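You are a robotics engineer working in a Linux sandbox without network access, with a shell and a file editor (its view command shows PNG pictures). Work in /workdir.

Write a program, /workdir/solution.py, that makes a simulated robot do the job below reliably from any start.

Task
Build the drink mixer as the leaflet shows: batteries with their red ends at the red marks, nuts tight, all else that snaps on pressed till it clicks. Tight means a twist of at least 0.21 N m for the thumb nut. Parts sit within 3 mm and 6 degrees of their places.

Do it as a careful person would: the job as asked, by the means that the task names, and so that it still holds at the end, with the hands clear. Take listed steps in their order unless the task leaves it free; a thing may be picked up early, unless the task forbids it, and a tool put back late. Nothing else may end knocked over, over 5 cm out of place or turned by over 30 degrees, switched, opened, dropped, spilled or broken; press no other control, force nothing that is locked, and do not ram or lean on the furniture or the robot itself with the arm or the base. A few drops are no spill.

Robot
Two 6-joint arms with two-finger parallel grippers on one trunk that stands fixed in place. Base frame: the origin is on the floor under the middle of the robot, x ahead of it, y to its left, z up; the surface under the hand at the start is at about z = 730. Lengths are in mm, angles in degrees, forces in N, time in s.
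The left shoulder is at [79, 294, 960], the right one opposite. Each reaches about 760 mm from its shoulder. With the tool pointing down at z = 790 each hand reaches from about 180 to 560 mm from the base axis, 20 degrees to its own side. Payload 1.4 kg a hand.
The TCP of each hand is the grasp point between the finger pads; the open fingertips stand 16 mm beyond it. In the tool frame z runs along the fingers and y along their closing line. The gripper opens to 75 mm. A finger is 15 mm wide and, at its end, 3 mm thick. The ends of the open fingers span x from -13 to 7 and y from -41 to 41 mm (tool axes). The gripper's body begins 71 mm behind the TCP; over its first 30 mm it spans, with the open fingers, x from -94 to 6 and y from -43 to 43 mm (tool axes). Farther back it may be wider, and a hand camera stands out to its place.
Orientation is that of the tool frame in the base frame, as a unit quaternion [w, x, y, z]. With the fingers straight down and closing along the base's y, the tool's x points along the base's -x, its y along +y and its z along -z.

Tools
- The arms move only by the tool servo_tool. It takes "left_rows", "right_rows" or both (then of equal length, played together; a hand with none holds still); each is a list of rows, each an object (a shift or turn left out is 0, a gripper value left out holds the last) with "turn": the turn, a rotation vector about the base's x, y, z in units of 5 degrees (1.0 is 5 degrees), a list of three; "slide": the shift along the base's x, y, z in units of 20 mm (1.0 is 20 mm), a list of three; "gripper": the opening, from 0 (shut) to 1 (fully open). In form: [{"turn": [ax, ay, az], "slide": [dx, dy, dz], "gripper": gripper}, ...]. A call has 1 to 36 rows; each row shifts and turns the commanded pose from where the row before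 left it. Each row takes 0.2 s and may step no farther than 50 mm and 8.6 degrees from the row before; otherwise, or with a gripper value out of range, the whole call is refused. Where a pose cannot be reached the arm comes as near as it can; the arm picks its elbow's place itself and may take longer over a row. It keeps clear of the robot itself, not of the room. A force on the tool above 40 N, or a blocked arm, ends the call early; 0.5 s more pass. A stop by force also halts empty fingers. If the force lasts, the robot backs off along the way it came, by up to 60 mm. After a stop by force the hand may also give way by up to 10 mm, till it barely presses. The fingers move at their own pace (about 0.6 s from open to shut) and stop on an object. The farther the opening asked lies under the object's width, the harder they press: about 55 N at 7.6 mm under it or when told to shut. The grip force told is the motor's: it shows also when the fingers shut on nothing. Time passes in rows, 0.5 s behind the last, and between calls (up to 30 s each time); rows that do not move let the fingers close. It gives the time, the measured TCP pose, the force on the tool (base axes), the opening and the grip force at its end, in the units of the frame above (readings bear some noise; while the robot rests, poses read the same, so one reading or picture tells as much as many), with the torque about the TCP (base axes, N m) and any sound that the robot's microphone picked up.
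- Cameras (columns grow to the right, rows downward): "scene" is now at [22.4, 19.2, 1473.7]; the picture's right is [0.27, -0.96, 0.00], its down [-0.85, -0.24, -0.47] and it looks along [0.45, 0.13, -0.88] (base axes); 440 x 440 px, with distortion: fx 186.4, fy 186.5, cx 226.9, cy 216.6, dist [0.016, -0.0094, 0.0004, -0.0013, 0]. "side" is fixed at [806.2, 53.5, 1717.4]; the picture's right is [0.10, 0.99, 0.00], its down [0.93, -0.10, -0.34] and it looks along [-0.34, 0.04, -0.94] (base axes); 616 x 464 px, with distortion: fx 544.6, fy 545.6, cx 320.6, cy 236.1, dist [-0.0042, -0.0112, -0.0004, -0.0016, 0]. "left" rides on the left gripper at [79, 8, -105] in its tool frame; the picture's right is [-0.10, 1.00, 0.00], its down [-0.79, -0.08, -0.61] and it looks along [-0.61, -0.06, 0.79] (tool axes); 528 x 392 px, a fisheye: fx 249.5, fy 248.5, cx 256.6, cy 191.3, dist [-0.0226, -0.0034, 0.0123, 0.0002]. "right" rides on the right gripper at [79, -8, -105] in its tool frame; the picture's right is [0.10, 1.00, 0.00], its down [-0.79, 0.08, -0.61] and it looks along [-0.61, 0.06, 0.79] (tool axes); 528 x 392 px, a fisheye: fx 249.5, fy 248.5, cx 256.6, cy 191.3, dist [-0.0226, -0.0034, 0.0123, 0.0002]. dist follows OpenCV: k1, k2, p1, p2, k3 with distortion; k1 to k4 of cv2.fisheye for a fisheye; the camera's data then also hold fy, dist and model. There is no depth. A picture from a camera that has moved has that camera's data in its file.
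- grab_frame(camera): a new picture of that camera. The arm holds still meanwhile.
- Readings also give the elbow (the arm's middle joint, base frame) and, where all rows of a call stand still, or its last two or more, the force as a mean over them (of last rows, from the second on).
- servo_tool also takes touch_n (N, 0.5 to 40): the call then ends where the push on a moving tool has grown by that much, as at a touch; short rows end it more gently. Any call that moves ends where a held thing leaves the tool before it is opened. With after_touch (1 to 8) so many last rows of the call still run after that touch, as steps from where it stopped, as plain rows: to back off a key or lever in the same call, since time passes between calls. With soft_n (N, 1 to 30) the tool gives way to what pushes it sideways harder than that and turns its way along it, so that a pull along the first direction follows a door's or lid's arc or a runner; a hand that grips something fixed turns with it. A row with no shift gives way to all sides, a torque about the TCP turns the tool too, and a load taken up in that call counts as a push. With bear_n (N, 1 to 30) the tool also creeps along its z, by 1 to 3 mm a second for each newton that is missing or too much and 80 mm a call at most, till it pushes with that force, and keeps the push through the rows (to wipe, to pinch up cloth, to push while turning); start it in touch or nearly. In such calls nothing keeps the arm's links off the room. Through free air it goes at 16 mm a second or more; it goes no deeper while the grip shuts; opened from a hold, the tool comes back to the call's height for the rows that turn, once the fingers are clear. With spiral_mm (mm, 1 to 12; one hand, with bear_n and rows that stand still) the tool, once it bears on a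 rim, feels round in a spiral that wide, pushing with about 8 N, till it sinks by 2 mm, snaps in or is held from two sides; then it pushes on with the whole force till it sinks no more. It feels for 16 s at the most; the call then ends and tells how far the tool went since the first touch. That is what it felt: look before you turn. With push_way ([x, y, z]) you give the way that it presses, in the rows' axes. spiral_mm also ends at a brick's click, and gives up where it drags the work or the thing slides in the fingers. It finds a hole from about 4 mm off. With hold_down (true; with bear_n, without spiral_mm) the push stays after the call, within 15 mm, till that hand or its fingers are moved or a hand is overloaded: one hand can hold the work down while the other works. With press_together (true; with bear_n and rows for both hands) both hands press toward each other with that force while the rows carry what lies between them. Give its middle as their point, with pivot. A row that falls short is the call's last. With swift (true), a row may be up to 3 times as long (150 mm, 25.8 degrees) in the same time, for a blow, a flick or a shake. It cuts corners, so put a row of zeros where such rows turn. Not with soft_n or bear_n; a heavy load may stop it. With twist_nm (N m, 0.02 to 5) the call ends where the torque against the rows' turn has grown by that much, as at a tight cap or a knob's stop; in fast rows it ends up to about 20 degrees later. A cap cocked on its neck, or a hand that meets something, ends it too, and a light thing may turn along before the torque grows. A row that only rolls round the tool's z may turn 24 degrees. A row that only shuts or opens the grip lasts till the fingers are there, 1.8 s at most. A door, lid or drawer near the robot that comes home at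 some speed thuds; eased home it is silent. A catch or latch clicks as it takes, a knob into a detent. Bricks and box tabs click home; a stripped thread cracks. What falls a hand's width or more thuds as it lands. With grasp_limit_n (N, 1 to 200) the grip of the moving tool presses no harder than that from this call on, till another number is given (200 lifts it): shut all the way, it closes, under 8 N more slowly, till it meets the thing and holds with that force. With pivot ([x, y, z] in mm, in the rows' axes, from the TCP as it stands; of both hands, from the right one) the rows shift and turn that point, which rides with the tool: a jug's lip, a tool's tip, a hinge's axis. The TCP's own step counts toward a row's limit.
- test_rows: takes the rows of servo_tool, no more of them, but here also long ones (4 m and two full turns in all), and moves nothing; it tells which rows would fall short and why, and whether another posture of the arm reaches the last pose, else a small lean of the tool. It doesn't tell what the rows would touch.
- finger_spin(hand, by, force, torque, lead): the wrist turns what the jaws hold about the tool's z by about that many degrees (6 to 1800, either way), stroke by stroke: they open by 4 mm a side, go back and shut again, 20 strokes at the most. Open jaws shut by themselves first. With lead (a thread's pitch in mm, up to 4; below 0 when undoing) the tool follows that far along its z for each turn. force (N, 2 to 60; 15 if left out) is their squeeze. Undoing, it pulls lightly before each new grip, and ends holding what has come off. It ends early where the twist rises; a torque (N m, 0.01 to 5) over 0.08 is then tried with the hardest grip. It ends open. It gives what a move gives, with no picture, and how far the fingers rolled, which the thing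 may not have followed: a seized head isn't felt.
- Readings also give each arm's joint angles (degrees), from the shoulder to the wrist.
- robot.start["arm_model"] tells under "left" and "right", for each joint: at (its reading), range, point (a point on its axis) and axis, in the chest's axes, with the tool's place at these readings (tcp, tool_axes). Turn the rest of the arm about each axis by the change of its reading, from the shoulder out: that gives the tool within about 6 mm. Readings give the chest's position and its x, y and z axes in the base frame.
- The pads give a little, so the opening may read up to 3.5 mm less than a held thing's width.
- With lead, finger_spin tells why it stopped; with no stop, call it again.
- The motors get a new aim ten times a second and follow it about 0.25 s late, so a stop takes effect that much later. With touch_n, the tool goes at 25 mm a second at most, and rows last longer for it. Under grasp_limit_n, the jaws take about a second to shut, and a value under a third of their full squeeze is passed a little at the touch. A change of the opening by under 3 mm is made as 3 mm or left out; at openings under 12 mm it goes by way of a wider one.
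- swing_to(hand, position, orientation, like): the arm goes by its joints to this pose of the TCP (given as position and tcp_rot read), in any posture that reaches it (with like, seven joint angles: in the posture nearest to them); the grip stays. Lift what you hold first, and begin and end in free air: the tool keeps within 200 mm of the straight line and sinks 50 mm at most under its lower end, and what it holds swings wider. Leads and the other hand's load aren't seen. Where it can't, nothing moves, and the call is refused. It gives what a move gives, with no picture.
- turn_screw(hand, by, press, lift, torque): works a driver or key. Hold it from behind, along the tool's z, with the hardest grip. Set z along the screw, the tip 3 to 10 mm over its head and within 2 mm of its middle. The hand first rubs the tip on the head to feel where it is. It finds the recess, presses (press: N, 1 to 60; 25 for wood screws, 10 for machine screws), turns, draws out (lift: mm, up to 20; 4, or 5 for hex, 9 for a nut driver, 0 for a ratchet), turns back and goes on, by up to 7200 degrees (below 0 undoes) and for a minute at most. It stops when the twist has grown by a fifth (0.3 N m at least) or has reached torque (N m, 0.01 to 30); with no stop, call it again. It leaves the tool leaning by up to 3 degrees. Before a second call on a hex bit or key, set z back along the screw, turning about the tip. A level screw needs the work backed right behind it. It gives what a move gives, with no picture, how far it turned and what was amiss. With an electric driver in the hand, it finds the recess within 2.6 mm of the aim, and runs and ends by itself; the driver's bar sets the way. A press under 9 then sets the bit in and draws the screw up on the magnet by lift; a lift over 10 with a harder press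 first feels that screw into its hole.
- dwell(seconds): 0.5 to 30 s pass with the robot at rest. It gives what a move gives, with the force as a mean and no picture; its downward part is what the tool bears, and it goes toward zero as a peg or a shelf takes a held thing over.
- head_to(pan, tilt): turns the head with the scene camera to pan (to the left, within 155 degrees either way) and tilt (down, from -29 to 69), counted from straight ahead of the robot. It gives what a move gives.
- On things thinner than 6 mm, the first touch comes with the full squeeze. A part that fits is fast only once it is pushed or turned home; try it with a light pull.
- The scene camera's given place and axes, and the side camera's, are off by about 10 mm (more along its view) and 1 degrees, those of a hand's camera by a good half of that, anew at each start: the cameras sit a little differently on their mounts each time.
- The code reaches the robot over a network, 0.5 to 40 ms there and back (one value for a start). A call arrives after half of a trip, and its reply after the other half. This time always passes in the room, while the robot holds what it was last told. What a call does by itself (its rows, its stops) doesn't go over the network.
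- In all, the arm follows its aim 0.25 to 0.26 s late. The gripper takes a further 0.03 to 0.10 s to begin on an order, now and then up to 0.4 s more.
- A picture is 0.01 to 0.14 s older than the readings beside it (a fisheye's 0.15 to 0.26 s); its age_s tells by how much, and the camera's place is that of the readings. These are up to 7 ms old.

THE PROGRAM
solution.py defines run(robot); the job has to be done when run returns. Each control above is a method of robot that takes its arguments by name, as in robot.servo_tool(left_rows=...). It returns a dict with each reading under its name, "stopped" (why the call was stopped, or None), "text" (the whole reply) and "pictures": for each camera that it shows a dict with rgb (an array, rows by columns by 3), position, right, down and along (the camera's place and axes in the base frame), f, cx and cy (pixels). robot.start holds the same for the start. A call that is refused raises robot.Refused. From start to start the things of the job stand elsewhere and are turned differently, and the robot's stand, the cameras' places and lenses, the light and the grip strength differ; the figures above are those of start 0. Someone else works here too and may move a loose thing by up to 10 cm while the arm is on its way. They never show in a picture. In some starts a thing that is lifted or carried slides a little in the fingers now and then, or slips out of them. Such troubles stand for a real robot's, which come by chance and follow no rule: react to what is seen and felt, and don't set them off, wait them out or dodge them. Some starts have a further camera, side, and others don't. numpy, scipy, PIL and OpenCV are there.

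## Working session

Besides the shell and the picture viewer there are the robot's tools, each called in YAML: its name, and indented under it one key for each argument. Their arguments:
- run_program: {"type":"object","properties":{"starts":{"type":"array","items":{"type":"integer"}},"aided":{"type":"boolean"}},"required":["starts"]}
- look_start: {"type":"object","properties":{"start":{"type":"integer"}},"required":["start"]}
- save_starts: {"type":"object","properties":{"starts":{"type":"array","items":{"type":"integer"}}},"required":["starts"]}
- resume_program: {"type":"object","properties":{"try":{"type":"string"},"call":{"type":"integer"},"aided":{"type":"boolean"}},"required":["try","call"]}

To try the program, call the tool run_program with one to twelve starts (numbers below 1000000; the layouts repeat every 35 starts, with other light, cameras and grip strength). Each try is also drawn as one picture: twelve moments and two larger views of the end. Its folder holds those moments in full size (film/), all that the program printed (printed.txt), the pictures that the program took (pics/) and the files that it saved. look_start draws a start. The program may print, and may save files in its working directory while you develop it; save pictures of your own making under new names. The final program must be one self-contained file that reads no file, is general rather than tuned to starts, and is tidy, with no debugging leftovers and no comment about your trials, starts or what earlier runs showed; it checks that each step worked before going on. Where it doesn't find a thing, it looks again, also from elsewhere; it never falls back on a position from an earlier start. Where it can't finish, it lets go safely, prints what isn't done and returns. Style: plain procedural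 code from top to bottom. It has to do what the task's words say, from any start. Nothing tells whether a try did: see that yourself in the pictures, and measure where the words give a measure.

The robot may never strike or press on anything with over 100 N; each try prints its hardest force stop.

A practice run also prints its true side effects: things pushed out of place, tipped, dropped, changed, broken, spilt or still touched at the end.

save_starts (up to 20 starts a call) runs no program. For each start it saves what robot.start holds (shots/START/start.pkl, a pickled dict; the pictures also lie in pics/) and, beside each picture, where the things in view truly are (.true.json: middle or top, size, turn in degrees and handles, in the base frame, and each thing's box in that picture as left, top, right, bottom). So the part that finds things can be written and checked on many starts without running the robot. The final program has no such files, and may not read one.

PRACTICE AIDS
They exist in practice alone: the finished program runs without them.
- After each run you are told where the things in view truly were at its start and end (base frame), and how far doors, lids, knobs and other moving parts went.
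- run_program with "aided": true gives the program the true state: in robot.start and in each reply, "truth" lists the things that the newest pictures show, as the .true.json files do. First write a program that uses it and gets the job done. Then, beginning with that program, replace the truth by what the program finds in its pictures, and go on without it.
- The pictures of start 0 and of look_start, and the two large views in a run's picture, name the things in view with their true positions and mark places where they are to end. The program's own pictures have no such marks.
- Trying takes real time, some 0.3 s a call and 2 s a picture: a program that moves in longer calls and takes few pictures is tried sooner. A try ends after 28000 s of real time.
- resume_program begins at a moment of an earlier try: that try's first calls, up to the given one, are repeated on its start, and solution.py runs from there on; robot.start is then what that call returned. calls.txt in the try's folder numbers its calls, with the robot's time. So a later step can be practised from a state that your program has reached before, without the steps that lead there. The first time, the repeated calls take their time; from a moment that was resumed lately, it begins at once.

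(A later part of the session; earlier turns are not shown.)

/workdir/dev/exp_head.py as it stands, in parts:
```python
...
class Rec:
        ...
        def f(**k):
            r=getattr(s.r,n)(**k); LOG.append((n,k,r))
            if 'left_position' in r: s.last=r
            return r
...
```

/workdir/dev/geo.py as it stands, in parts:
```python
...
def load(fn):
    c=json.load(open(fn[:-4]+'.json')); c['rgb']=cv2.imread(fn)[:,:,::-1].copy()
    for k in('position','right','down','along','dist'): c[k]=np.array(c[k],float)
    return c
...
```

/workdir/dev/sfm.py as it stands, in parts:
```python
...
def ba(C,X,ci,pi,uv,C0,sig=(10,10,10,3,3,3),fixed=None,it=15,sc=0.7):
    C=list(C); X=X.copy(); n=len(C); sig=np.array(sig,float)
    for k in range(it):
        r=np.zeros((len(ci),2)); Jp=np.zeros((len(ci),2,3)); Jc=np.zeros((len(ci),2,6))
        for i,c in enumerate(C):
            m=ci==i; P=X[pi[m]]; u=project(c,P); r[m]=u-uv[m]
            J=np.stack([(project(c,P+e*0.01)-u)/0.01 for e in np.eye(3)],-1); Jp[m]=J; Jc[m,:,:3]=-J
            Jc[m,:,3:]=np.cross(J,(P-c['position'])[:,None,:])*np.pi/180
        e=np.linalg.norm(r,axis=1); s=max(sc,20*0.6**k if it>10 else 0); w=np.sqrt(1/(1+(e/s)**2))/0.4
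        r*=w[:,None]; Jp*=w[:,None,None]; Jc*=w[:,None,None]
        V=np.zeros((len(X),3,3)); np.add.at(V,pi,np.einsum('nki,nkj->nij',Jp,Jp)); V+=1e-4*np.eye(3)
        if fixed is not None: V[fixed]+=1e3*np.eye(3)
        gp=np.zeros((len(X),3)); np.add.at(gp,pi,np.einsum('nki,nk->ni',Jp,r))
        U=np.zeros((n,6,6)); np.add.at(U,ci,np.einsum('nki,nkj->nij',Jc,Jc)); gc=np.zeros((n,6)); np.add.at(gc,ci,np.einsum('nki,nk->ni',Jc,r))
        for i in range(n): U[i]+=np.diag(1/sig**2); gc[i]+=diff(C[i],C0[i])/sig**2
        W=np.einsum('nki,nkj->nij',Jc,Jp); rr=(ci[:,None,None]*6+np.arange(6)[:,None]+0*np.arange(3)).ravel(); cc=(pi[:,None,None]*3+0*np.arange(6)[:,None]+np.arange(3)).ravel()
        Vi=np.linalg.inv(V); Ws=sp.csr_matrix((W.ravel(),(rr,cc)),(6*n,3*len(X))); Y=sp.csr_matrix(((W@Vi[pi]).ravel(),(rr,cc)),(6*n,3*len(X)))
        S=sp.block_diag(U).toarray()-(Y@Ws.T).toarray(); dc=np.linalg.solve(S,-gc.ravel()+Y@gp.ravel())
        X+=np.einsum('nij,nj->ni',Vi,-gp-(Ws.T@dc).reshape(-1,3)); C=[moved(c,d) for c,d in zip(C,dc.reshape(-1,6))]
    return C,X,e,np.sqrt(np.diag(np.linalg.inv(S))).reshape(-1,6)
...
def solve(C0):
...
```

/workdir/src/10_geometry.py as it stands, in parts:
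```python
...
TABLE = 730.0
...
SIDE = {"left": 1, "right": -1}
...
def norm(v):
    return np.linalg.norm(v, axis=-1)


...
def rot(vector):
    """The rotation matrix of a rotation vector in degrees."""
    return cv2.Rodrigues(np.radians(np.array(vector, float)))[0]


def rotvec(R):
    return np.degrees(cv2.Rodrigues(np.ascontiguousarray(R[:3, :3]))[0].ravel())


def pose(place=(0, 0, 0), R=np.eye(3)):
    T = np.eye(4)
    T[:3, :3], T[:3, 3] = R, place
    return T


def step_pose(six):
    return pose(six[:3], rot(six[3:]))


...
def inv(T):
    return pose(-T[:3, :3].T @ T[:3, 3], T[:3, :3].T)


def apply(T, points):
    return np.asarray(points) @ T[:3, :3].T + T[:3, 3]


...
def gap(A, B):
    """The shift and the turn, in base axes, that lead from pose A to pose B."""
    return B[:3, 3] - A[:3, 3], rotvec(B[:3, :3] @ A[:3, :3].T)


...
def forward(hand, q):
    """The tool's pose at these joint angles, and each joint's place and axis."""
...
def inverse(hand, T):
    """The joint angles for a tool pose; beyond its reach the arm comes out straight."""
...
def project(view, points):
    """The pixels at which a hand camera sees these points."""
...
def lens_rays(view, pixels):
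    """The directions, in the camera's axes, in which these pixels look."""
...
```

```bash
cd /workdir/src; cat > 30_calibrate.py <<'EOF'
# ---------------------------------------------------------------- calibration
# The readings are some degrees off. Each arm's errors are 24 numbers: where its foot stands, its
# joints' offsets, their give under the arm's weight, and how the camera sits on the gripper.

ERROR_SPREAD = np.array([2, 2, 2, .2, .2, .2] + [2] * 6 + [.001, .05, .1, .2, .5, .001] + [6, 6, 6, 2, 2, 2])
USUAL_GIVE = np.array([0, 0.04, 0.05, 0.35, 1.2, 0])
JITTER = np.array([.5, .5, .5, .07, .07, .07])
LINK_MASS = np.array([1.5, 1.0, 0.45, 0.4, 0.7])


def joint_errors(hand, q, errors):
    tool, places, axes = forward(hand, q)
    centres = np.array([places[1:3].mean(0), places[2:4].mean(0), places[3], places[4], apply(tool, [-40, 0, -90])])
    arms = centres - places[:, None]
    borne = np.arange(1, 6) >= np.arange(6)[:, None]
    torques = ((axes[:, None, 1] * arms[..., 0] - axes[:, None, 0] * arms[..., 1]) * LINK_MASS * borne).sum(1) * 0.00981
    return errors[6:12] + (USUAL_GIVE + errors[12:18]) * torques


def foot_pose(hand, errors):
    foot = pose([60, 300 * SIDE[hand], 960])
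    return foot @ step_pose(errors[:6]) @ inv(foot)


def true_flange(hand, read, errors):
    """Where the gripper truly is when the readings give this pose."""
    q = inverse(hand, read)
    return foot_pose(hand, errors) @ forward(hand, q + joint_errors(hand, q, errors))[0] @ step_pose(errors[18:])


def read_flange(hand, true, errors):
    """The reading at which the gripper truly has this pose."""
    q = inverse(hand, inv(foot_pose(hand, errors)) @ true @ inv(step_pose(errors[18:])))
    first = q - joint_errors(hand, q, errors)
    return forward(hand, q - joint_errors(hand, first, errors))[0]


def matched_rays(views):
    """Pairs of pictures and the rays, in each camera's axes, to the features that both show."""
    sift = cv2.SIFT_create(1000, contrastThreshold=0.015, enable_precise_upscale=True)
    found = []
    for view in views:
        grey = cv2.cvtColor(view["rgb"], cv2.COLOR_RGB2GRAY)
        spots, marks = sift.detectAndCompute(grey, cv2.erode(view["clear"].astype(np.uint8), np.ones((9, 9))))
        found.append((lens_rays(view, [spot.pt for spot in spots]), np.sqrt(marks / marks.sum(1, keepdims=True))))
    pairs = []
    for i, (rays_i, marks_i) in enumerate(found):
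        for j, (rays_j, marks_j) in enumerate(found[:i]):
            unlike = 1 - marks_i @ marks_j.T
            best, back = unlike.argmin(1), unlike.argmin(0)
            rows = np.arange(len(best))
            least = unlike[rows, best]
            unlike[rows, best] = 1
            keep = rows[(back[best] == rows) & (least < 0.5 * unlike.min(1)) & (least < 0.08)]
            pairs += [np.r_[i, j, rays_i[k], rays_j[best[k]]] for k in keep]
    return np.array(pairs)


def fit_arms(views, pairs, unknowns, scales, anchors=None):
    """Fits both arms' errors, and a small jitter for each picture, so that matched rays meet."""
    count = len(views)
    i, j = pairs[:, :2].astype(int).T
    spread = np.r_[ERROR_SPREAD, ERROR_SPREAD, np.tile(JITTER, count)]
    columns = np.c_[6 * i[:, None] + np.arange(6), 6 * j[:, None] + np.arange(6)]
    for scale in scales:
        chain = np.c_[np.zeros((6 * count, 48)), np.eye(6 * count)]
        for n, view in enumerate(views):
            first = 0 if view["hand"] == "left" else 24
            errors, jitter = unknowns[first:first + 24], unknowns[48 + 6 * n:54 + 6 * n]
            T = true_flange(view["hand"], view["read"], errors) @ view["mount"]
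            view["T"] = pose(T[:3, 3] + jitter[:3], rot(jitter[3:]) @ T[:3, :3])
            for k in range(24):
                nudged = true_flange(view["hand"], view["read"], errors + 0.01 * (np.arange(24) == k)) @ view["mount"]
                chain[6 * n:6 * n + 6, first + k] = np.concatenate(gap(T, nudged)) / 0.01
        poses = np.array([view["T"] for view in views])
        a = np.einsum("nij,nj->ni", poses[i, :3, :3], pairs[:, 2:5])
        b = np.einsum("nij,nj->ni", poses[j, :3, :3], pairs[:, 5:8])
        line, across = poses[j, :3, 3] - poses[i, :3, 3], np.cross(a, b)
        size = np.hypot(norm(np.cross(line, a)), norm(np.cross(line, b))) / 250
        miss = (line * across).sum(1) / size
        weight = 1 / (1 + (miss / scale) ** 2) / (3 * scale) ** 2
        slopes = np.c_[-across, np.radians(np.cross(a, np.cross(b, line))), across, np.radians(np.cross(b, np.cross(line, a)))]
        J = sparse.csr_matrix(((slopes / size[:, None]).ravel(), (np.repeat(np.arange(len(a)), 12), columns.ravel())),
                              (len(a), 6 * count))
        H, g = (J.T @ sparse.diags(weight) @ J).toarray(), J.T @ (weight * miss)
        if anchors is not None:
            mean = np.tile(np.diag([0, 0, 10, 100, 100, 0]), count) / count
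            H += mean.T @ mean
            g += mean.T @ mean @ np.ravel([gap(A, T) for A, T in zip(anchors, poses)])
        unknowns = unknowns - np.linalg.solve(chain.T @ H @ chain + np.diag(spread ** -2.0), chain.T @ g + unknowns / spread ** 2)
    return unknowns, np.mean(np.abs(miss) < 0.5)


def plane_pixels(view, x, y, z):
    """Where a picture shows each point of a level grid, worked out on a grid four times coarser."""
    xs, ys = x.reshape(-1, 4).mean(1), y.reshape(-1, 4).mean(1)
    points = np.stack(np.broadcast_arrays(xs[:, None], ys, z), -1)
    return cv2.resize(project(view, points).astype(np.float32), (len(y), len(x)))


def levelling(views, span):
    """The motion that lays the table top, found by its grain, level at its height."""
    x, y, heights = 150 + 1.5 * np.arange(384), -480 + 1.5 * np.arange(640), np.linspace(-span, span, 13)
    grains = []
    for view in views:
        wood = cv2.erode((view["clear"] & is_wood(view["colour"])).astype(np.uint8), np.ones((9, 9))).astype(np.float32)
        grey = np.log(view["rgb"].mean(2, dtype=np.float32) + 5)
        grain = cv2.GaussianBlur(grey, (0, 0), 0.8) - cv2.GaussianBlur(grey, (0, 0), 2.5)
        grains.append(np.clip(grain, -0.015, 0.015) * wood)
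    agreement = []
    for height in heights:
        laid = np.array([cv2.remap(grain, plane_pixels(view, x, y, TABLE + height), None, cv2.INTER_LINEAR)
                         for view, grain in zip(views, grains)])
        agreement.append((laid.sum(0) ** 2 - (laid ** 2).sum(0)).reshape(6, 64, 10, 64).sum((1, 3)))
    agreement = np.array(agreement).reshape(len(heights), -1)
    tiles = np.arange(agreement.shape[1])
    peak = agreement.argmax(0).clip(1, len(heights) - 2)
    below, at, above = (agreement[peak + k, tiles] for k in (-1, 0, 1))
    sharp = np.maximum(2 * at - below - above, 1e-6) * (agreement.argmax(0) == peak)
    seen = heights[peak] + (heights[1] - heights[0]) * (above - below) / (2 * sharp + 1e-6) * (sharp > 0)
    xs, ys = np.meshgrid(x.reshape(6, -1).mean(1), y.reshape(10, -1).mean(1), indexing="ij")
    A = np.c_[np.ones(xs.size), xs.ravel() - 400, ys.ravel()]
    plane = np.zeros(3)
    for scale in (10, 5, 2, 1, 0.7, 0.7):
        weight = np.sqrt(sharp / (1 + ((A @ plane - seen) / scale) ** 2))
        plane = np.linalg.lstsq(A * weight[:, None], seen * weight, rcond=None)[0]
    return pose([400, 0, TABLE], rot(np.degrees([-plane[2], plane[1], 0]))) @ pose([-400, 0, -TABLE - plane[0]])


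def calibrate(views):
    """Sets each picture's true pose. Gives the arms' errors and the share of matches that fit."""
    pairs = matched_rays(views)
    unknowns, share = fit_arms(views, pairs, np.zeros(48 + 6 * len(views)), (20, 10, 5, 2, 1, 0.5, 0.4, 0.4))
    for span in (15, 6):
        level = levelling(views, span)
        unknowns, share = fit_arms(views, pairs, unknowns, (0.4, 0.4, 0.4), [level @ view["T"] for view in views])
    return {"left": unknowns[:24], "right": unknowns[24:48]}, share


EOF
cd ../dev; cat > lib.py <<'EOF'
import os; os.environ['OMP_NUM_THREADS']='1'; os.environ['OPENBLAS_NUM_THREADS']='1'
import glob, pickle, time, json, sys
for _f in sorted(glob.glob('/workdir/src/*.py')): exec(compile(open(_f).read(),_f,'exec'))
np.set_printoptions(precision=2,suppress=True,linewidth=170)
def save(fn,rgb): cv2.imwrite('/workdir/v/'+fn,np.ascontiguousarray(np.clip(rgb,0,255).astype(np.uint8)[:,:,::-1]))
def grid(ims,n):
    ims=list(ims)
    while len(ims)%n: ims.append(np.zeros_like(ims[0]))
    return np.vstack([np.hstack(ims[i:i+n]) for i in range(0,len(ims),n)])
def q2R(q): return Rotation.from_quat([q[1],q[2],q[3],q[0]]).as_matrix()
def cam_pose(c):
    U,_,V=np.linalg.svd(np.array([c['right'],c['down'],c['along']]).T); return pose(c['position'],U@V)
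def raw_views(fn):
    L=pickle.load(open(fn,'rb')); out=[]; last=None
    for n,k,r in L:
        if 'left_position' in r: last=r
        if n=='grab_frame' and k['camera'] in SIDE:
            h=k['camera']; c=r['pictures'][h]
            out.append(dict(hand=h,rgb=c['rgb'],focal=np.array([c['f'],c['fy']]),centre=np.array([c['cx'],c['cy']]),dist=c['dist'],T=cam_pose(c),tcp=pose(last[h+'_position'],q2R(last[h+'_tcp_rot'])),width=last[h+'_gripper_width'],last=last))
    for h in SIDE:
        vs=[v for v in out if v['hand']==h]
        if not vs: continue
        M=[inv(v['tcp'])@v['T'] for v in vs]; m=M[0]@step_pose(np.mean([np.r_[(inv(M[0])@x)[:3,3],rotvec(inv(M[0])@x)] for x in M],0))
        for v in vs: v['mount']=m; v['read']=v['T']@inv(m)
    return out
EOF
cat > t7.py <<'EOF'
from lib import *
import lib
V=raw_views('../runs/006_start2/log.pkl'); print(len(V))
save('a.png',grid([cv2.resize(v['rgb'][::-1,::-1],None,fx=0.5,fy=0.5,interpolation=cv2.INTER_AREA) for v in V[:24]],6))
def is_wood(c): return (c[...,0]>c[...,2]*1.3)&(c[...,1]>c[...,0]*0.75)&(c[...,1]<c[...,0]*1.05)&(c[...,0]>40)&(c[...,2]>c[...,0]*0.3)
lib.is_wood=is_wood
for h in SIDE:
    vs=[v for v in V[:24] if v['hand']==h]; clear=np.percentile([v['rgb'].mean(2) for v in vs],85,axis=0)>75
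    for v in V:
        if v['hand']==h: v['clear']=clear; v['colour']=v['rgb'].astype(np.float32)
t=time.time(); S=V[:24]; pairs=matched_rays(S); print(len(pairs),time.time()-t)
u,share=fit_arms(S,pairs,np.zeros(48+6*24),(20,10,5,2,1,.5,.4,.4)); print(share,time.time()-t); print(u[:48].reshape(-1,6)); print(u[48:].reshape(-1,6).std(0))
for span in(15,6,6):
    L=levelling(S,span); print('level',apply(L,[400,0,730]),rotvec(L),time.time()-t)
    u,share=fit_arms(S,pairs,u,(.4,.4,.4),[L@v['T'] for v in S]); print(share); print(u[:48].reshape(-1,6)); print(u[48:].reshape(-1,6).std(0))
# all views: how well does the survey model predict?
W=V[:24]+V[48:]
for v in V[24:]: v['T']=true_flange(v['hand'],v['read'],u[:24] if v['hand']=='left' else u[24:48])@v['mount']
P=[v['T'] for v in W]; pairs=matched_rays(W); lib.JITTER*=3
u2,share=fit_arms(W,pairs,np.r_[u,np.zeros(6*(len(W)-24))],(5,2,1,.5,.4,.4),P); print(share,u2[:48].reshape(-1,6))
G=step_pose(np.mean([np.r_[(p@inv(v['T']))[:3,3],rotvec(p@inv(v['T']))] for p,v in zip(P[:24],W)],0))
for k,(p,v) in enumerate(zip(P,W)):
    v['T']=G@v['T']
    if k>=24: print(k,v['hand'],v['read'][:3,3].round(),(v['T']@inv(v['mount']))[:3,3]-(p@inv(v['mount']))[:3,3],gap(p,v['T'])[1],((pairs[:,0]==k)|(pairs[:,1]==k)).sum())
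pickle.dump((V,u),open('v6.pkl','wb'))
EOF
python3 t7.py
```

```text
73
9266 1.891385555267334
0.6992229656809843 3.695234537124634
[[ 0.22 -0.73  0.08  0.14 -0.16  0.02]
 [-1.63  0.37 -0.06  2.6  -0.51 -1.15]
 [ 0.    0.01 -0.    0.08  0.    0.  ]
 [-9.37 -3.22  1.16  0.11 -0.63  1.43]
 [-0.22  0.73 -0.08 -0.15  0.16  0.01]
 [ 0.72 -0.37 -0.78 -0.65 -2.   -1.52]
 [ 0.    0.02 -0.01 -0.05  0.    0.  ]
 [ 0.77 -0.67 -4.7   0.52 -0.38 -1.46]]
[0.22 0.27 0.15 0.04 0.03 0.07]
level [400.01   0.   729.38] [ 0.13 -0.9  -0.  ] 4.641870737075806
0.7023526872436866
[[ 0.23 -0.03 -1.29  0.31 -0.89  0.02]
 [-1.66  0.44  0.49  1.87 -0.49 -1.15]
 [ 0.    0.   -0.01  0.11  0.01  0.  ]
 [-9.05 -3.23  1.43  0.11 -0.62  1.43]
 [-0.23  0.03 -1.82 -0.07 -0.63  0.01]
 [ 0.75 -0.22  0.06 -1.76 -2.   -1.51]
 [ 0.    0.01 -0.01 -0.02  0.01  0.  ]
 [ 1.   -0.6  -4.61  0.52 -0.37 -1.46]]
[0.28 0.26 0.15 0.05 0.03 0.07]
level [400.    -0.   731.03] [ 0.05 -0.01  0.  ] 6.20112943649292
0.7030002158428664
[[ 0.23 -0.14 -0.93  0.36 -0.89  0.02]
 [-1.66  0.36  0.35  2.08 -0.49 -1.15]
 [ 0.    0.   -0.01  0.1   0.    0.  ]
 [-9.1  -3.22  1.4   0.11 -0.62  1.43]
 [-0.23  0.14 -1.64 -0.03 -0.64  0.01]
 [ 0.75 -0.27  0.   -1.67 -2.01 -1.52]
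 [ 0.    0.01 -0.01 -0.02  0.01  0.  ]
 [ 0.96 -0.61 -4.63  0.52 -0.37 -1.46]]
[0.27 0.27 0.15 0.05 0.03 0.07]
level [400.     0.   729.93] [ 0.01 -0.02  0.  ] 7.665612697601318
0.7032160587092596
[[ 0.23 -0.12 -0.96  0.37 -0.9   0.02]
 [-1.67  0.36  0.36  2.07 -0.49 -1.15]
 [ 0.    0.   -0.01  0.1   0.    0.  ]
 [-9.1  -3.22  1.41  0.11 -0.62  1.43]
 [-0.23  0.12 -1.72 -0.02 -0.66  0.01]
 [ 0.76 -0.26  0.04 -1.72 -2.01 -1.52]
 [ 0.    0.01 -0.01 -0.02  0.01  0.  ]
 [ 0.96 -0.61 -4.62  0.52 -0.37 -1.46]]
[0.27 0.27 0.15 0.05 0.03 0.07]
0.6752679363779097 [[ 0.24 -1.02 -1.14  0.28 -0.68  0.02]
 [-1.61 -0.42  0.61  2.29 -0.43 -1.12]
 [ 0.    0.02 -0.    0.15  0.    0.  ]
 [-9.85 -3.45  2.37  0.08 -0.55  1.41]
 [-0.24  1.02 -0.96 -0.02 -0.69  0.01]
 [ 0.94 -0.75  0.61 -1.87 -2.01 -1.45]
 [ 0.    0.02 -0.01  0.08 -0.11  0.  ]
 [ 0.28 -0.42 -2.74  0.53 -0.39 -1.41]]
24 left [400. 101. 853.] [ 0.52 -0.98  0.57] [0.   0.13 0.04] 1379
25 left [433.  88. 808.] [-0.26 -4.24  1.47] [-0.01  0.12 -0.36] 1304
26 left [469.  95. 817.] [-0.94 -2.34  1.42] [ 0.09  0.11 -0.18] 777
27 left [419. 131. 825.] [-0.49 -1.02  1.14] [ 0.03  0.21 -0.01] 1014
28 left [441. 201. 832.] [-0.63 -3.09  0.37] [ 0.08  0.12 -0.16] 1240
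29 left [500. 201. 860.] [ 0.25 -1.45  1.39] [-0.06  0.14  0.  ] 1050
30 left [503. 280. 803.] [ 0.01 -3.27  1.78] [-0.05  0.17 -0.13] 603
31 left [399. 289. 796.] [ 0.58 -3.    0.8 ] [ 0.08  0.16 -0.21] 709
32 left [310. 153. 780.] [ 0.45 -2.12 -0.02] [ 0.01  0.23 -0.11] 389
33 left [331.  91. 767.] [ 1.87 -1.55  1.06] [-0.05  0.11  0.07] 687
34 left [299. -18. 782.] [ 1.02 -0.77  0.58] [0.02 0.23 0.19] 923
35 left [400.  39. 794.] [ 0.27 -2.5   1.36] [-0.01  0.15 -0.17] 1013
36 right [ 297. -302.  903.] [ 0.08  1.63 -1.32] [ 0.05 -0.06 -0.12] 1201
37 right [ 290. -348.  785.] [ 0.23  3.49 -0.89] [0.14 0.15 0.35] 1148
38 right [ 290. -348.  785.] [ 0.71  2.55 -0.24] [ 0.11 -0.09  0.05] 1146
39 right [ 258. -170.  789.] [-0.15  0.11 -1.25] [-0.05 -0.11 -0.07] 421
40 right [303. -87. 776.] [ 0.21 -0.03  0.13] [-0.02 -0.06 -0.05] 600
41 right [ 328. -191.  874.] [-0.4   2.19 -0.94] [-0.02 -0.04  0.18] 845
42 right [ 332. -240.  862.] [-0.12  3.49 -0.14] [ 0.11 -0.04  0.21] 1005
43 right [ 379. -121.  942.] [-0.17  1.   -0.97] [-0.01 -0.08 -0.05] 1219
44 right [432. -99. 929.] [-1.    2.69 -0.03] [-0.04  0.01  0.17] 2060
45 right [ 369. -338.  901.] [ 0.21  2.72 -1.09] [ 0.12 -0.07  0.03] 1580
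46 right [ 349. -340.  871.] [ 0.74  3.21 -0.2 ] [ 0.17 -0.11  0.12] 1551
47 right [ 349. -340.  958.] [ 0.15  1.3  -1.22] [ 0.13 -0.08 -0.11] 1890
48 right [ 497. -232.  902.] [-0.57  1.48 -0.21] [ 0.11 -0.06 -0.05] 1102
```

View /workdir/v/a.png

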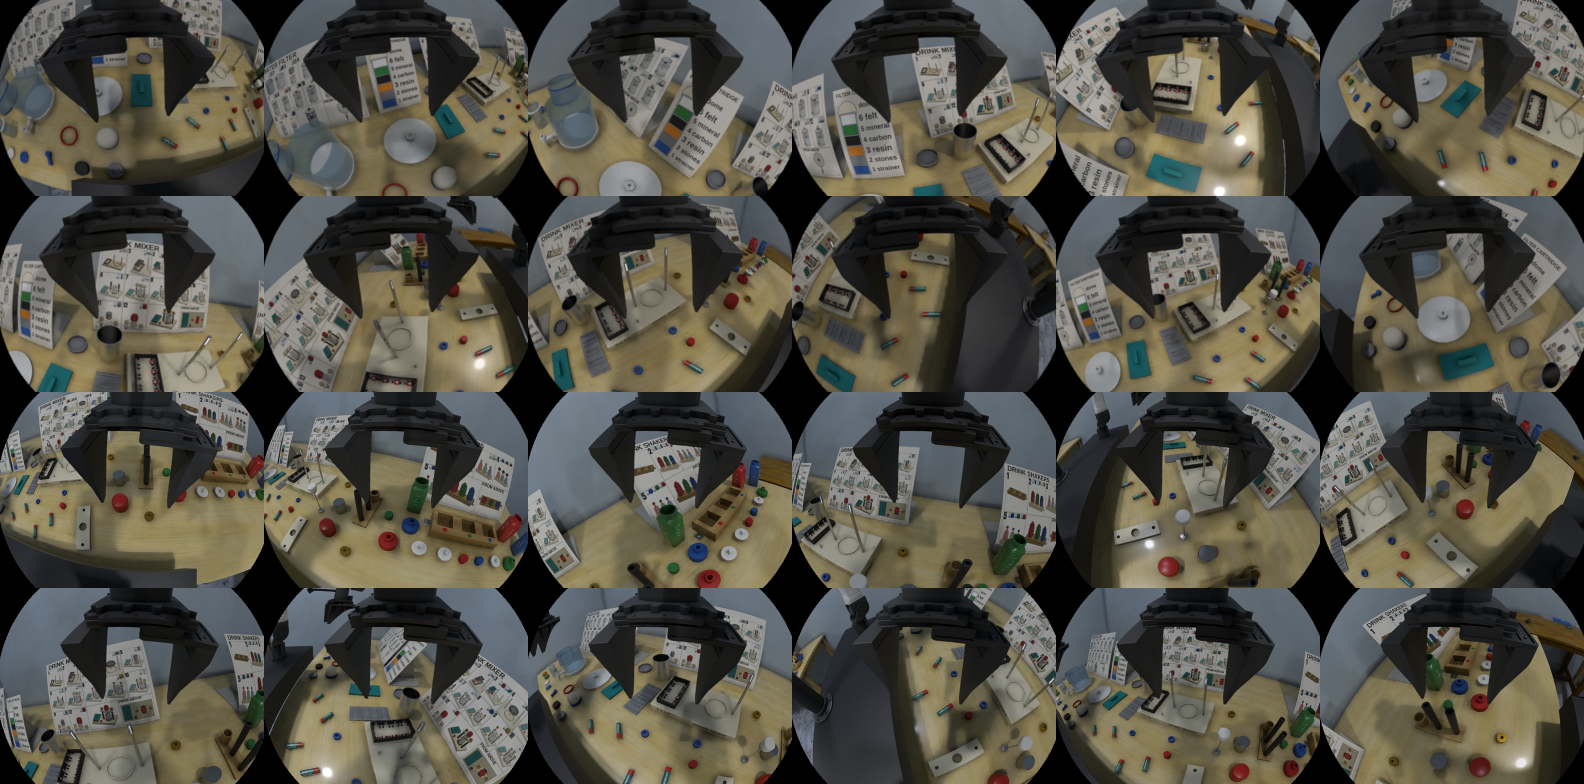

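```bash
cd /workdir/src; python3 - <<'EOF'
s=open('30_calibrate.py').read()
s=s.replace("""        slopes = np.c_[-across,""","""        across -= (np.cross(a, np.cross(line, a)) + np.cross(b, np.cross(line, b))) * (miss / size)[:, None] / 250 ** 2
        slopes = np.c_[-across,""")
s=s.replace("np.array([2, 2, 2, .2, .2, .2] +","np.array([4, 4, 4, 1, 1, 1] +")
open('30_calibrate.py','w').write(s)
EOF
cd ../dev; cat > t8.py <<'EOF'
from lib import *
import lib
V,u=pickle.load(open('v6.pkl','rb')); V5=raw_views('../runs/005_start2/log.pkl')
for X in(V,V5):
    for k,v in enumerate(X): v['q']=inverse(v['hand'],v['read'])
    for k,v in enumerate(X): v['dq']=v['q']-X[k-1]['q'] if X[k-1]['hand']==v['hand'] else np.zeros(6)
for v in V5:
    w=[x for x in V if x['hand']==v['hand']][0]; v['read']=v['T']@inv(w['mount']); v['mount']=w['mount']; v['clear']=w['clear']; v['colour']=v['rgb'].astype(np.float32)
def is_wood(c): return (c[...,0]>c[...,2]*1.3)&(c[...,1]>c[...,0]*0.75)&(c[...,1]<c[...,0]*1.05)&(c[...,0]>40)&(c[...,2]>c[...,0]*0.3)
lib.is_wood=is_wood
W=V[:24]+V[48:]+V5[:22]+V5[58:]; pairs=matched_rays(W); lib.JITTER*=3
u,share=fit_arms(W,pairs,np.zeros(48+6*len(W)),(20,10,5,2,1,.5,.4,.3,.3))
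for span in(15,6):
    L=levelling(W,span); print('level',apply(L,[400,0,730]),rotvec(L))
    u,share=fit_arms(W,pairs,u,(.3,.3,.3),[L@v['T'] for v in W])
print(share,u[:48].reshape(-1,6)); print(u[48:].reshape(-1,6).std(0))
pickle.dump((V,W,u),open('v6b.pkl','wb'))
EOF
python3 t8.py; cat > t9.py <<'EOF'
from lib import *
from scipy.optimize import least_squares
V,W,u=pickle.load(open('v6b.pkl','rb'))
def torques(h,q):
    e=np.zeros(24); e[12:18]=1-USUAL_GIVE; return joint_errors(h,q,e)
ims=[]
for h,e0 in(('left',u[:24]),('right',u[24:48])):
    vs=[v for v in W if v['hand']==h]
    for v in vs: v['q']=inverse(h,v['read']); v['tau']=torques(h,v['q']); v['s']=np.clip(v['dq']/0.3,-1,1)
    def res(x):
        out=[]
        for v in vs:
            T=foot_pose(h,x)@forward(h,v['q']+x[6:12]+x[12:18]*v['tau']+x[24:30]*v['s'])[0]@step_pose(x[18:24])
            d,r=gap(T,v['T']@inv(v['mount'])); out+=[d/0.3,r/0.04]
        return np.r_[np.ravel(out),x/np.r_[[4]*3,[1]*3,[2]*6,[1]*6,[6]*3,[2]*3,[.3]*6]]
    r=least_squares(res,np.r_[e0,np.zeros(6)],method='lm'); x=r.x; f=r.fun[:-30].reshape(-1,6)*[.3,.3,.3,.04,.04,.04]
    print(h,f.std(0),np.abs(f).max(0)); print(x.reshape(-1,6))
    E=np.array([inverse(h,inv(foot_pose(h,x))@v['T']@inv(v['mount'])@inv(step_pose(x[18:24])))-v['q']-x[6:12] for v in vs]); tau=np.array([v['tau'] for v in vs]); S=np.array([v['s'] for v in vs])
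    for j in range(6):
        im=np.full((260,260,3),255,np.uint8); t=tau[:,j] if j not in(0,5) else np.array([v['q'][j] for v in vs]); e=E[:,j]-E[:,j].mean()
        for a,b,s in zip(t,e,S[:,j]): cv2.circle(im,(int(10+240*(a-t.min())/np.ptp(t)),int(130-b*250)),2,(255,0,0) if s>0.5 else (0,0,255) if s<-.5 else (0,160,0),-1)
        cv2.putText(im,f'{h} j{j+1} {t.min():.2f}..{t.max():.2f}',(3,15),0,0.45,(0,0,0)); cv2.rectangle(im,(0,0),(259,259),(0,0,0)); ims.append(im)
save('a.png',grid(ims,6))
EOF
python3 t9.py
```

```text
level [400.1   -0.11 719.54] [-0.62 -0.54  0.  ]
level [400.    -0.01 727.69] [-0.2  -0.02 -0.  ]
0.7059803374988102 [[ -4.45   0.74 -11.08   1.48  -7.41   0.51]
 [ -2.03   0.16   0.3    2.41  -0.52  -1.12]
 [  0.     0.    -0.02   0.17   0.09   0.  ]
 [ -9.62  -3.32   2.97   0.07  -0.59   1.41]
 [  4.45  -0.74 -17.41   1.13  -7.19   0.39]
 [  1.55   0.04   0.43  -2.11  -1.89  -1.43]
 [  0.    -0.    -0.02   0.08  -0.03   0.  ]
 [  0.86  -0.84  -2.05   0.41  -0.33  -1.36]]
[0.5  0.63 0.39 0.07 0.06 0.13]
left [0.38 0.5  0.36 0.06 0.06 0.09] [0.87 1.54 0.85 0.28 0.14 0.35]
[[ -4.89   0.83 -12.22   1.47  -7.48   0.54]
 [ -2.02   0.25   0.31   2.52  -0.53  -1.23]
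 [  0.     0.04  -0.01   0.58   1.24  -0.37]
 [ -9.89  -3.3    2.66   0.07  -0.58   1.3 ]
 [ -0.11  -0.04  -0.03  -0.01  -0.04  -0.  ]]
right [0.4  0.47 0.38 0.06 0.05 0.09] [1.22 1.48 0.98 0.2  0.15 0.3 ]
[[  4.71  -0.81 -19.23   1.13  -7.23   0.49]
 [  1.5    0.1    0.35  -1.92  -1.92  -1.28]
 [  0.     0.04  -0.     0.46   1.27  -0.04]
 [  0.69  -0.95  -3.1    0.42  -0.32  -1.5 ]
 [ -0.1    0.01   0.01   0.01  -0.01  -0.02]]
```

View /workdir/v/a.png

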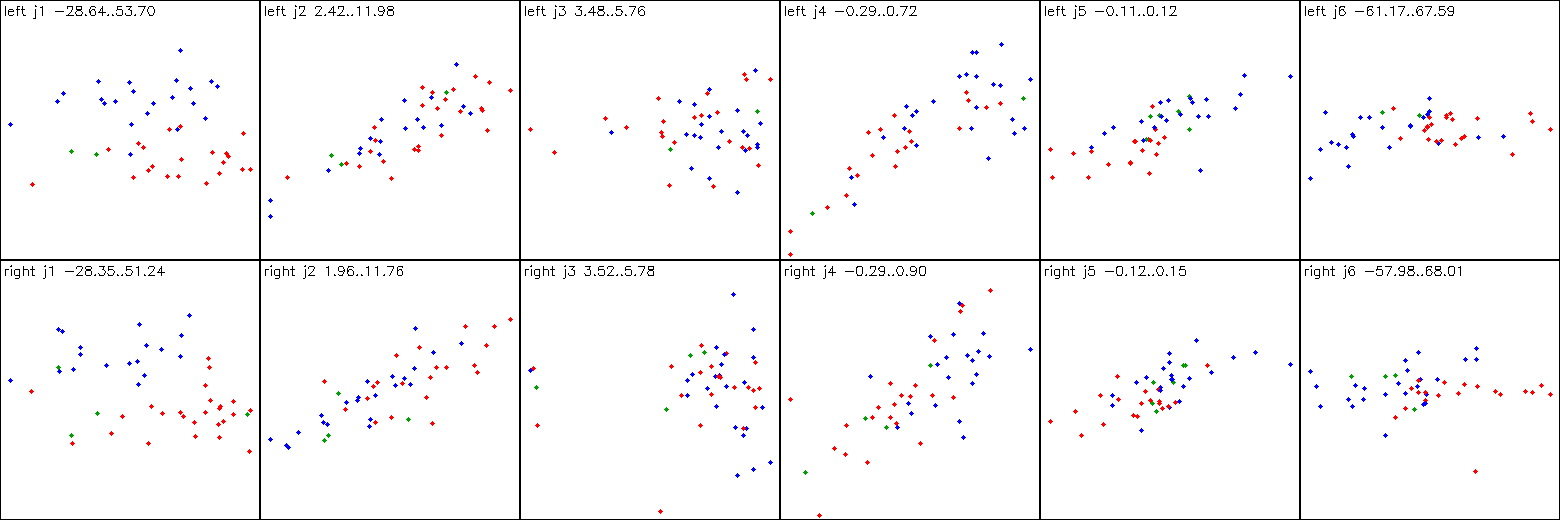

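```bash
cd /workdir/src; python3 - <<'EOF'
s=open('30_calibrate.py').read()
old=s[s.index("        across -= (np.cross"):s.index("        J = sparse")]
new='''        pull = (miss / size)[:, None] / 250 ** 2
        shift = across - pull * (np.cross(a, np.cross(line, a)) + np.cross(b, np.cross(line, b)))
        turn_a = np.cross(a, np.cross(b, line)) + pull * (a * line).sum(1)[:, None] * np.cross(a, line)
        turn_b = np.cross(b, np.cross(line, a)) + pull * (b * line).sum(1)[:, None] * np.cross(b, line)
        slopes = np.c_[-shift, np.radians(turn_a), shift, np.radians(turn_b)]
'''
s=s.replace(old,new)
s=s.replace("[.001, .05, .1, .2, .5, .001]","[.03, .01, .03, .1, .3, .001]").replace("np.array([0, 0.04, 0.05, 0.35, 1.2, 0])","np.array([-0.1, 0.04, 0.03, 0.5, 1.2, 0])")
s=s.replace("def joint_errors(hand, q, errors):","def joint_errors(hand, q, errors, play):").replace("    return errors[6:12] + (USUAL","    torques[0] = play\n    return errors[6:12] + (USUAL")
s=s.replace("def true_flange(hand, read, errors):","def true_flange(hand, read, errors, play):").replace("def read_flange(hand, true, errors):","def read_flange(hand, true, errors, play):")
s=s.replace("joint_errors(hand, q, errors))","joint_errors(hand, q, errors, play))").replace("joint_errors(hand, q, errors)\n","joint_errors(hand, q, errors, play)\n").replace("joint_errors(hand, first, errors)","joint_errors(hand, first, errors, play)")
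s=s.replace('view["read"], errors) @','view["read"], errors, view["play"]) @').replace('(np.arange(24) == k)) @','(np.arange(24) == k), view["play"]) @')
s=s.replace("JITTER = np.array([.5, .5, .5, .07, .07, .07])","JITTER = np.array([.4, .4, .4, .06, .06, .06])")
open('30_calibrate.py','w').write(s)
EOF
cd ../dev; cat > t8.py <<'EOF'
from lib import *
import lib
V,W,u=pickle.load(open('v6b.pkl','rb'))
for v in V+W: v['play']=np.clip(v['dq'][0]/0.2,-1,1)
def is_wood(c): return (c[...,0]>c[...,2]*1.3)&(c[...,1]>c[...,0]*0.75)&(c[...,1]<c[...,0]*1.05)&(c[...,0]>40)&(c[...,2]>c[...,0]*0.3)
lib.is_wood=is_wood
E,share=calibrate(W[:24]); print(share,np.r_[E['left'],E['right']].reshape(-1,6))
P=[true_flange(v['hand'],v['read'],E[v['hand']],v['play'])@v['mount'] for v in W]
pairs=matched_rays(W); lib.JITTER*=2
u,share=fit_arms(W,pairs,np.zeros(48+6*len(W)),(20,10,5,2,1,.5,.4,.3,.3))
for span in(15,6):
    L=levelling(W,span); print('level',apply(L,[400,0,730]),rotvec(L))
    u,share=fit_arms(W,pairs,u,(.3,.3,.3),[L@v['T'] for v in W])
print(share,u[:48].reshape(-1,6)); print(u[48:].reshape(-1,6).std(0))
D=np.array([np.r_[(v['T']@inv(v['mount']))[:3,3]-(p@inv(v['mount']))[:3,3],gap(p,v['T'])[1]] for p,v in zip(P,W)])
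for a,b in((0,12),(12,24),(24,36),(36,49),(49,71),(71,93)): print(D[a:b].mean(0),D[a:b].std(0))
for v in V[24:48]: v['T']=true_flange(v['hand'],v['read'],u[:24] if v['hand']=='left' else u[24:48],v['play'])@v['mount']
pickle.dump((V,W,u),open('v6c.pkl','wb'))
def z(im): return cv2.resize((im[::-1,::-1]/255.)**0.8*255,None,fx=1.15,fy=1.15,interpolation=cv2.INTER_CUBIC)
save('a.png',grid([z(v['rgb']) for v in V[48:60]],3)); save('b.png',grid([z(v['rgb']) for v in V[60:72]],3)); save('c.png',grid([z(v['rgb']) for v in V[36:48]],3))
EOF
python3 t8.py
```

```text
0.7019210015109001 [[  0.66   0.2   -3.16   0.27  -1.18   0.28]
 [ -1.11   0.57   0.43   1.99  -0.48  -1.08]
 [ -0.03   0.     0.01   0.05  -0.     0.  ]
 [-10.21  -3.3    1.     0.12  -0.56   1.36]
 [ -0.66  -0.2   -2.4   -0.1   -0.63   0.15]
 [  0.6   -0.07  -0.51  -1.13  -1.97  -1.47]
 [ -0.     0.    -0.    -0.01   0.01   0.  ]
 [  0.53  -0.72  -3.63   0.48  -0.38  -1.4 ]]
level [399.94   0.03 733.69] [-0.53 -0.95 -0.  ]
level [400.    -0.   730.07] [ 0.02  0.05 -0.  ]
0.7056403910743667 [[  0.75   0.57  -3.77   0.27  -1.01   0.3 ]
 [ -1.2    0.25   0.19   2.53  -0.54  -1.12]
 [ -0.01   0.    -0.01   0.03   0.13   0.  ]
 [-10.06  -3.21   2.37   0.07  -0.58   1.4 ]
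 [ -0.75  -0.57   0.41  -0.07  -0.78   0.19]
 [  0.77   0.01   0.29  -1.87  -1.92  -1.42]
 [ -0.     0.    -0.02  -0.05   0.     0.  ]
 [  0.36  -0.71  -3.26   0.44  -0.3   -1.36]]
[0.3  0.41 0.28 0.06 0.05 0.08]
[-0.44  1.02  0.27 -0.03  0.05  0.04] [0.54 0.37 0.19 0.08 0.04 0.05]
[-0.07  0.61 -0.29  0.01 -0.03  0.1 ] [0.51 0.46 0.31 0.09 0.04 0.12]
[ 0.38  0.74 -0.1  -0.04  0.1   0.03] [0.73 0.95 0.51 0.05 0.05 0.11]
[-1.18  0.41  0.22  0.01  0.    0.1 ] [0.71 0.93 0.55 0.06 0.06 0.09]
[-0.18  1.13  0.07 -0.05  0.05  0.02] [0.6  0.51 0.41 0.07 0.04 0.09]
[-0.56  0.74 -0.05 -0.02 -0.05  0.11] [0.51 0.82 0.41 0.06 0.04 0.07]
```

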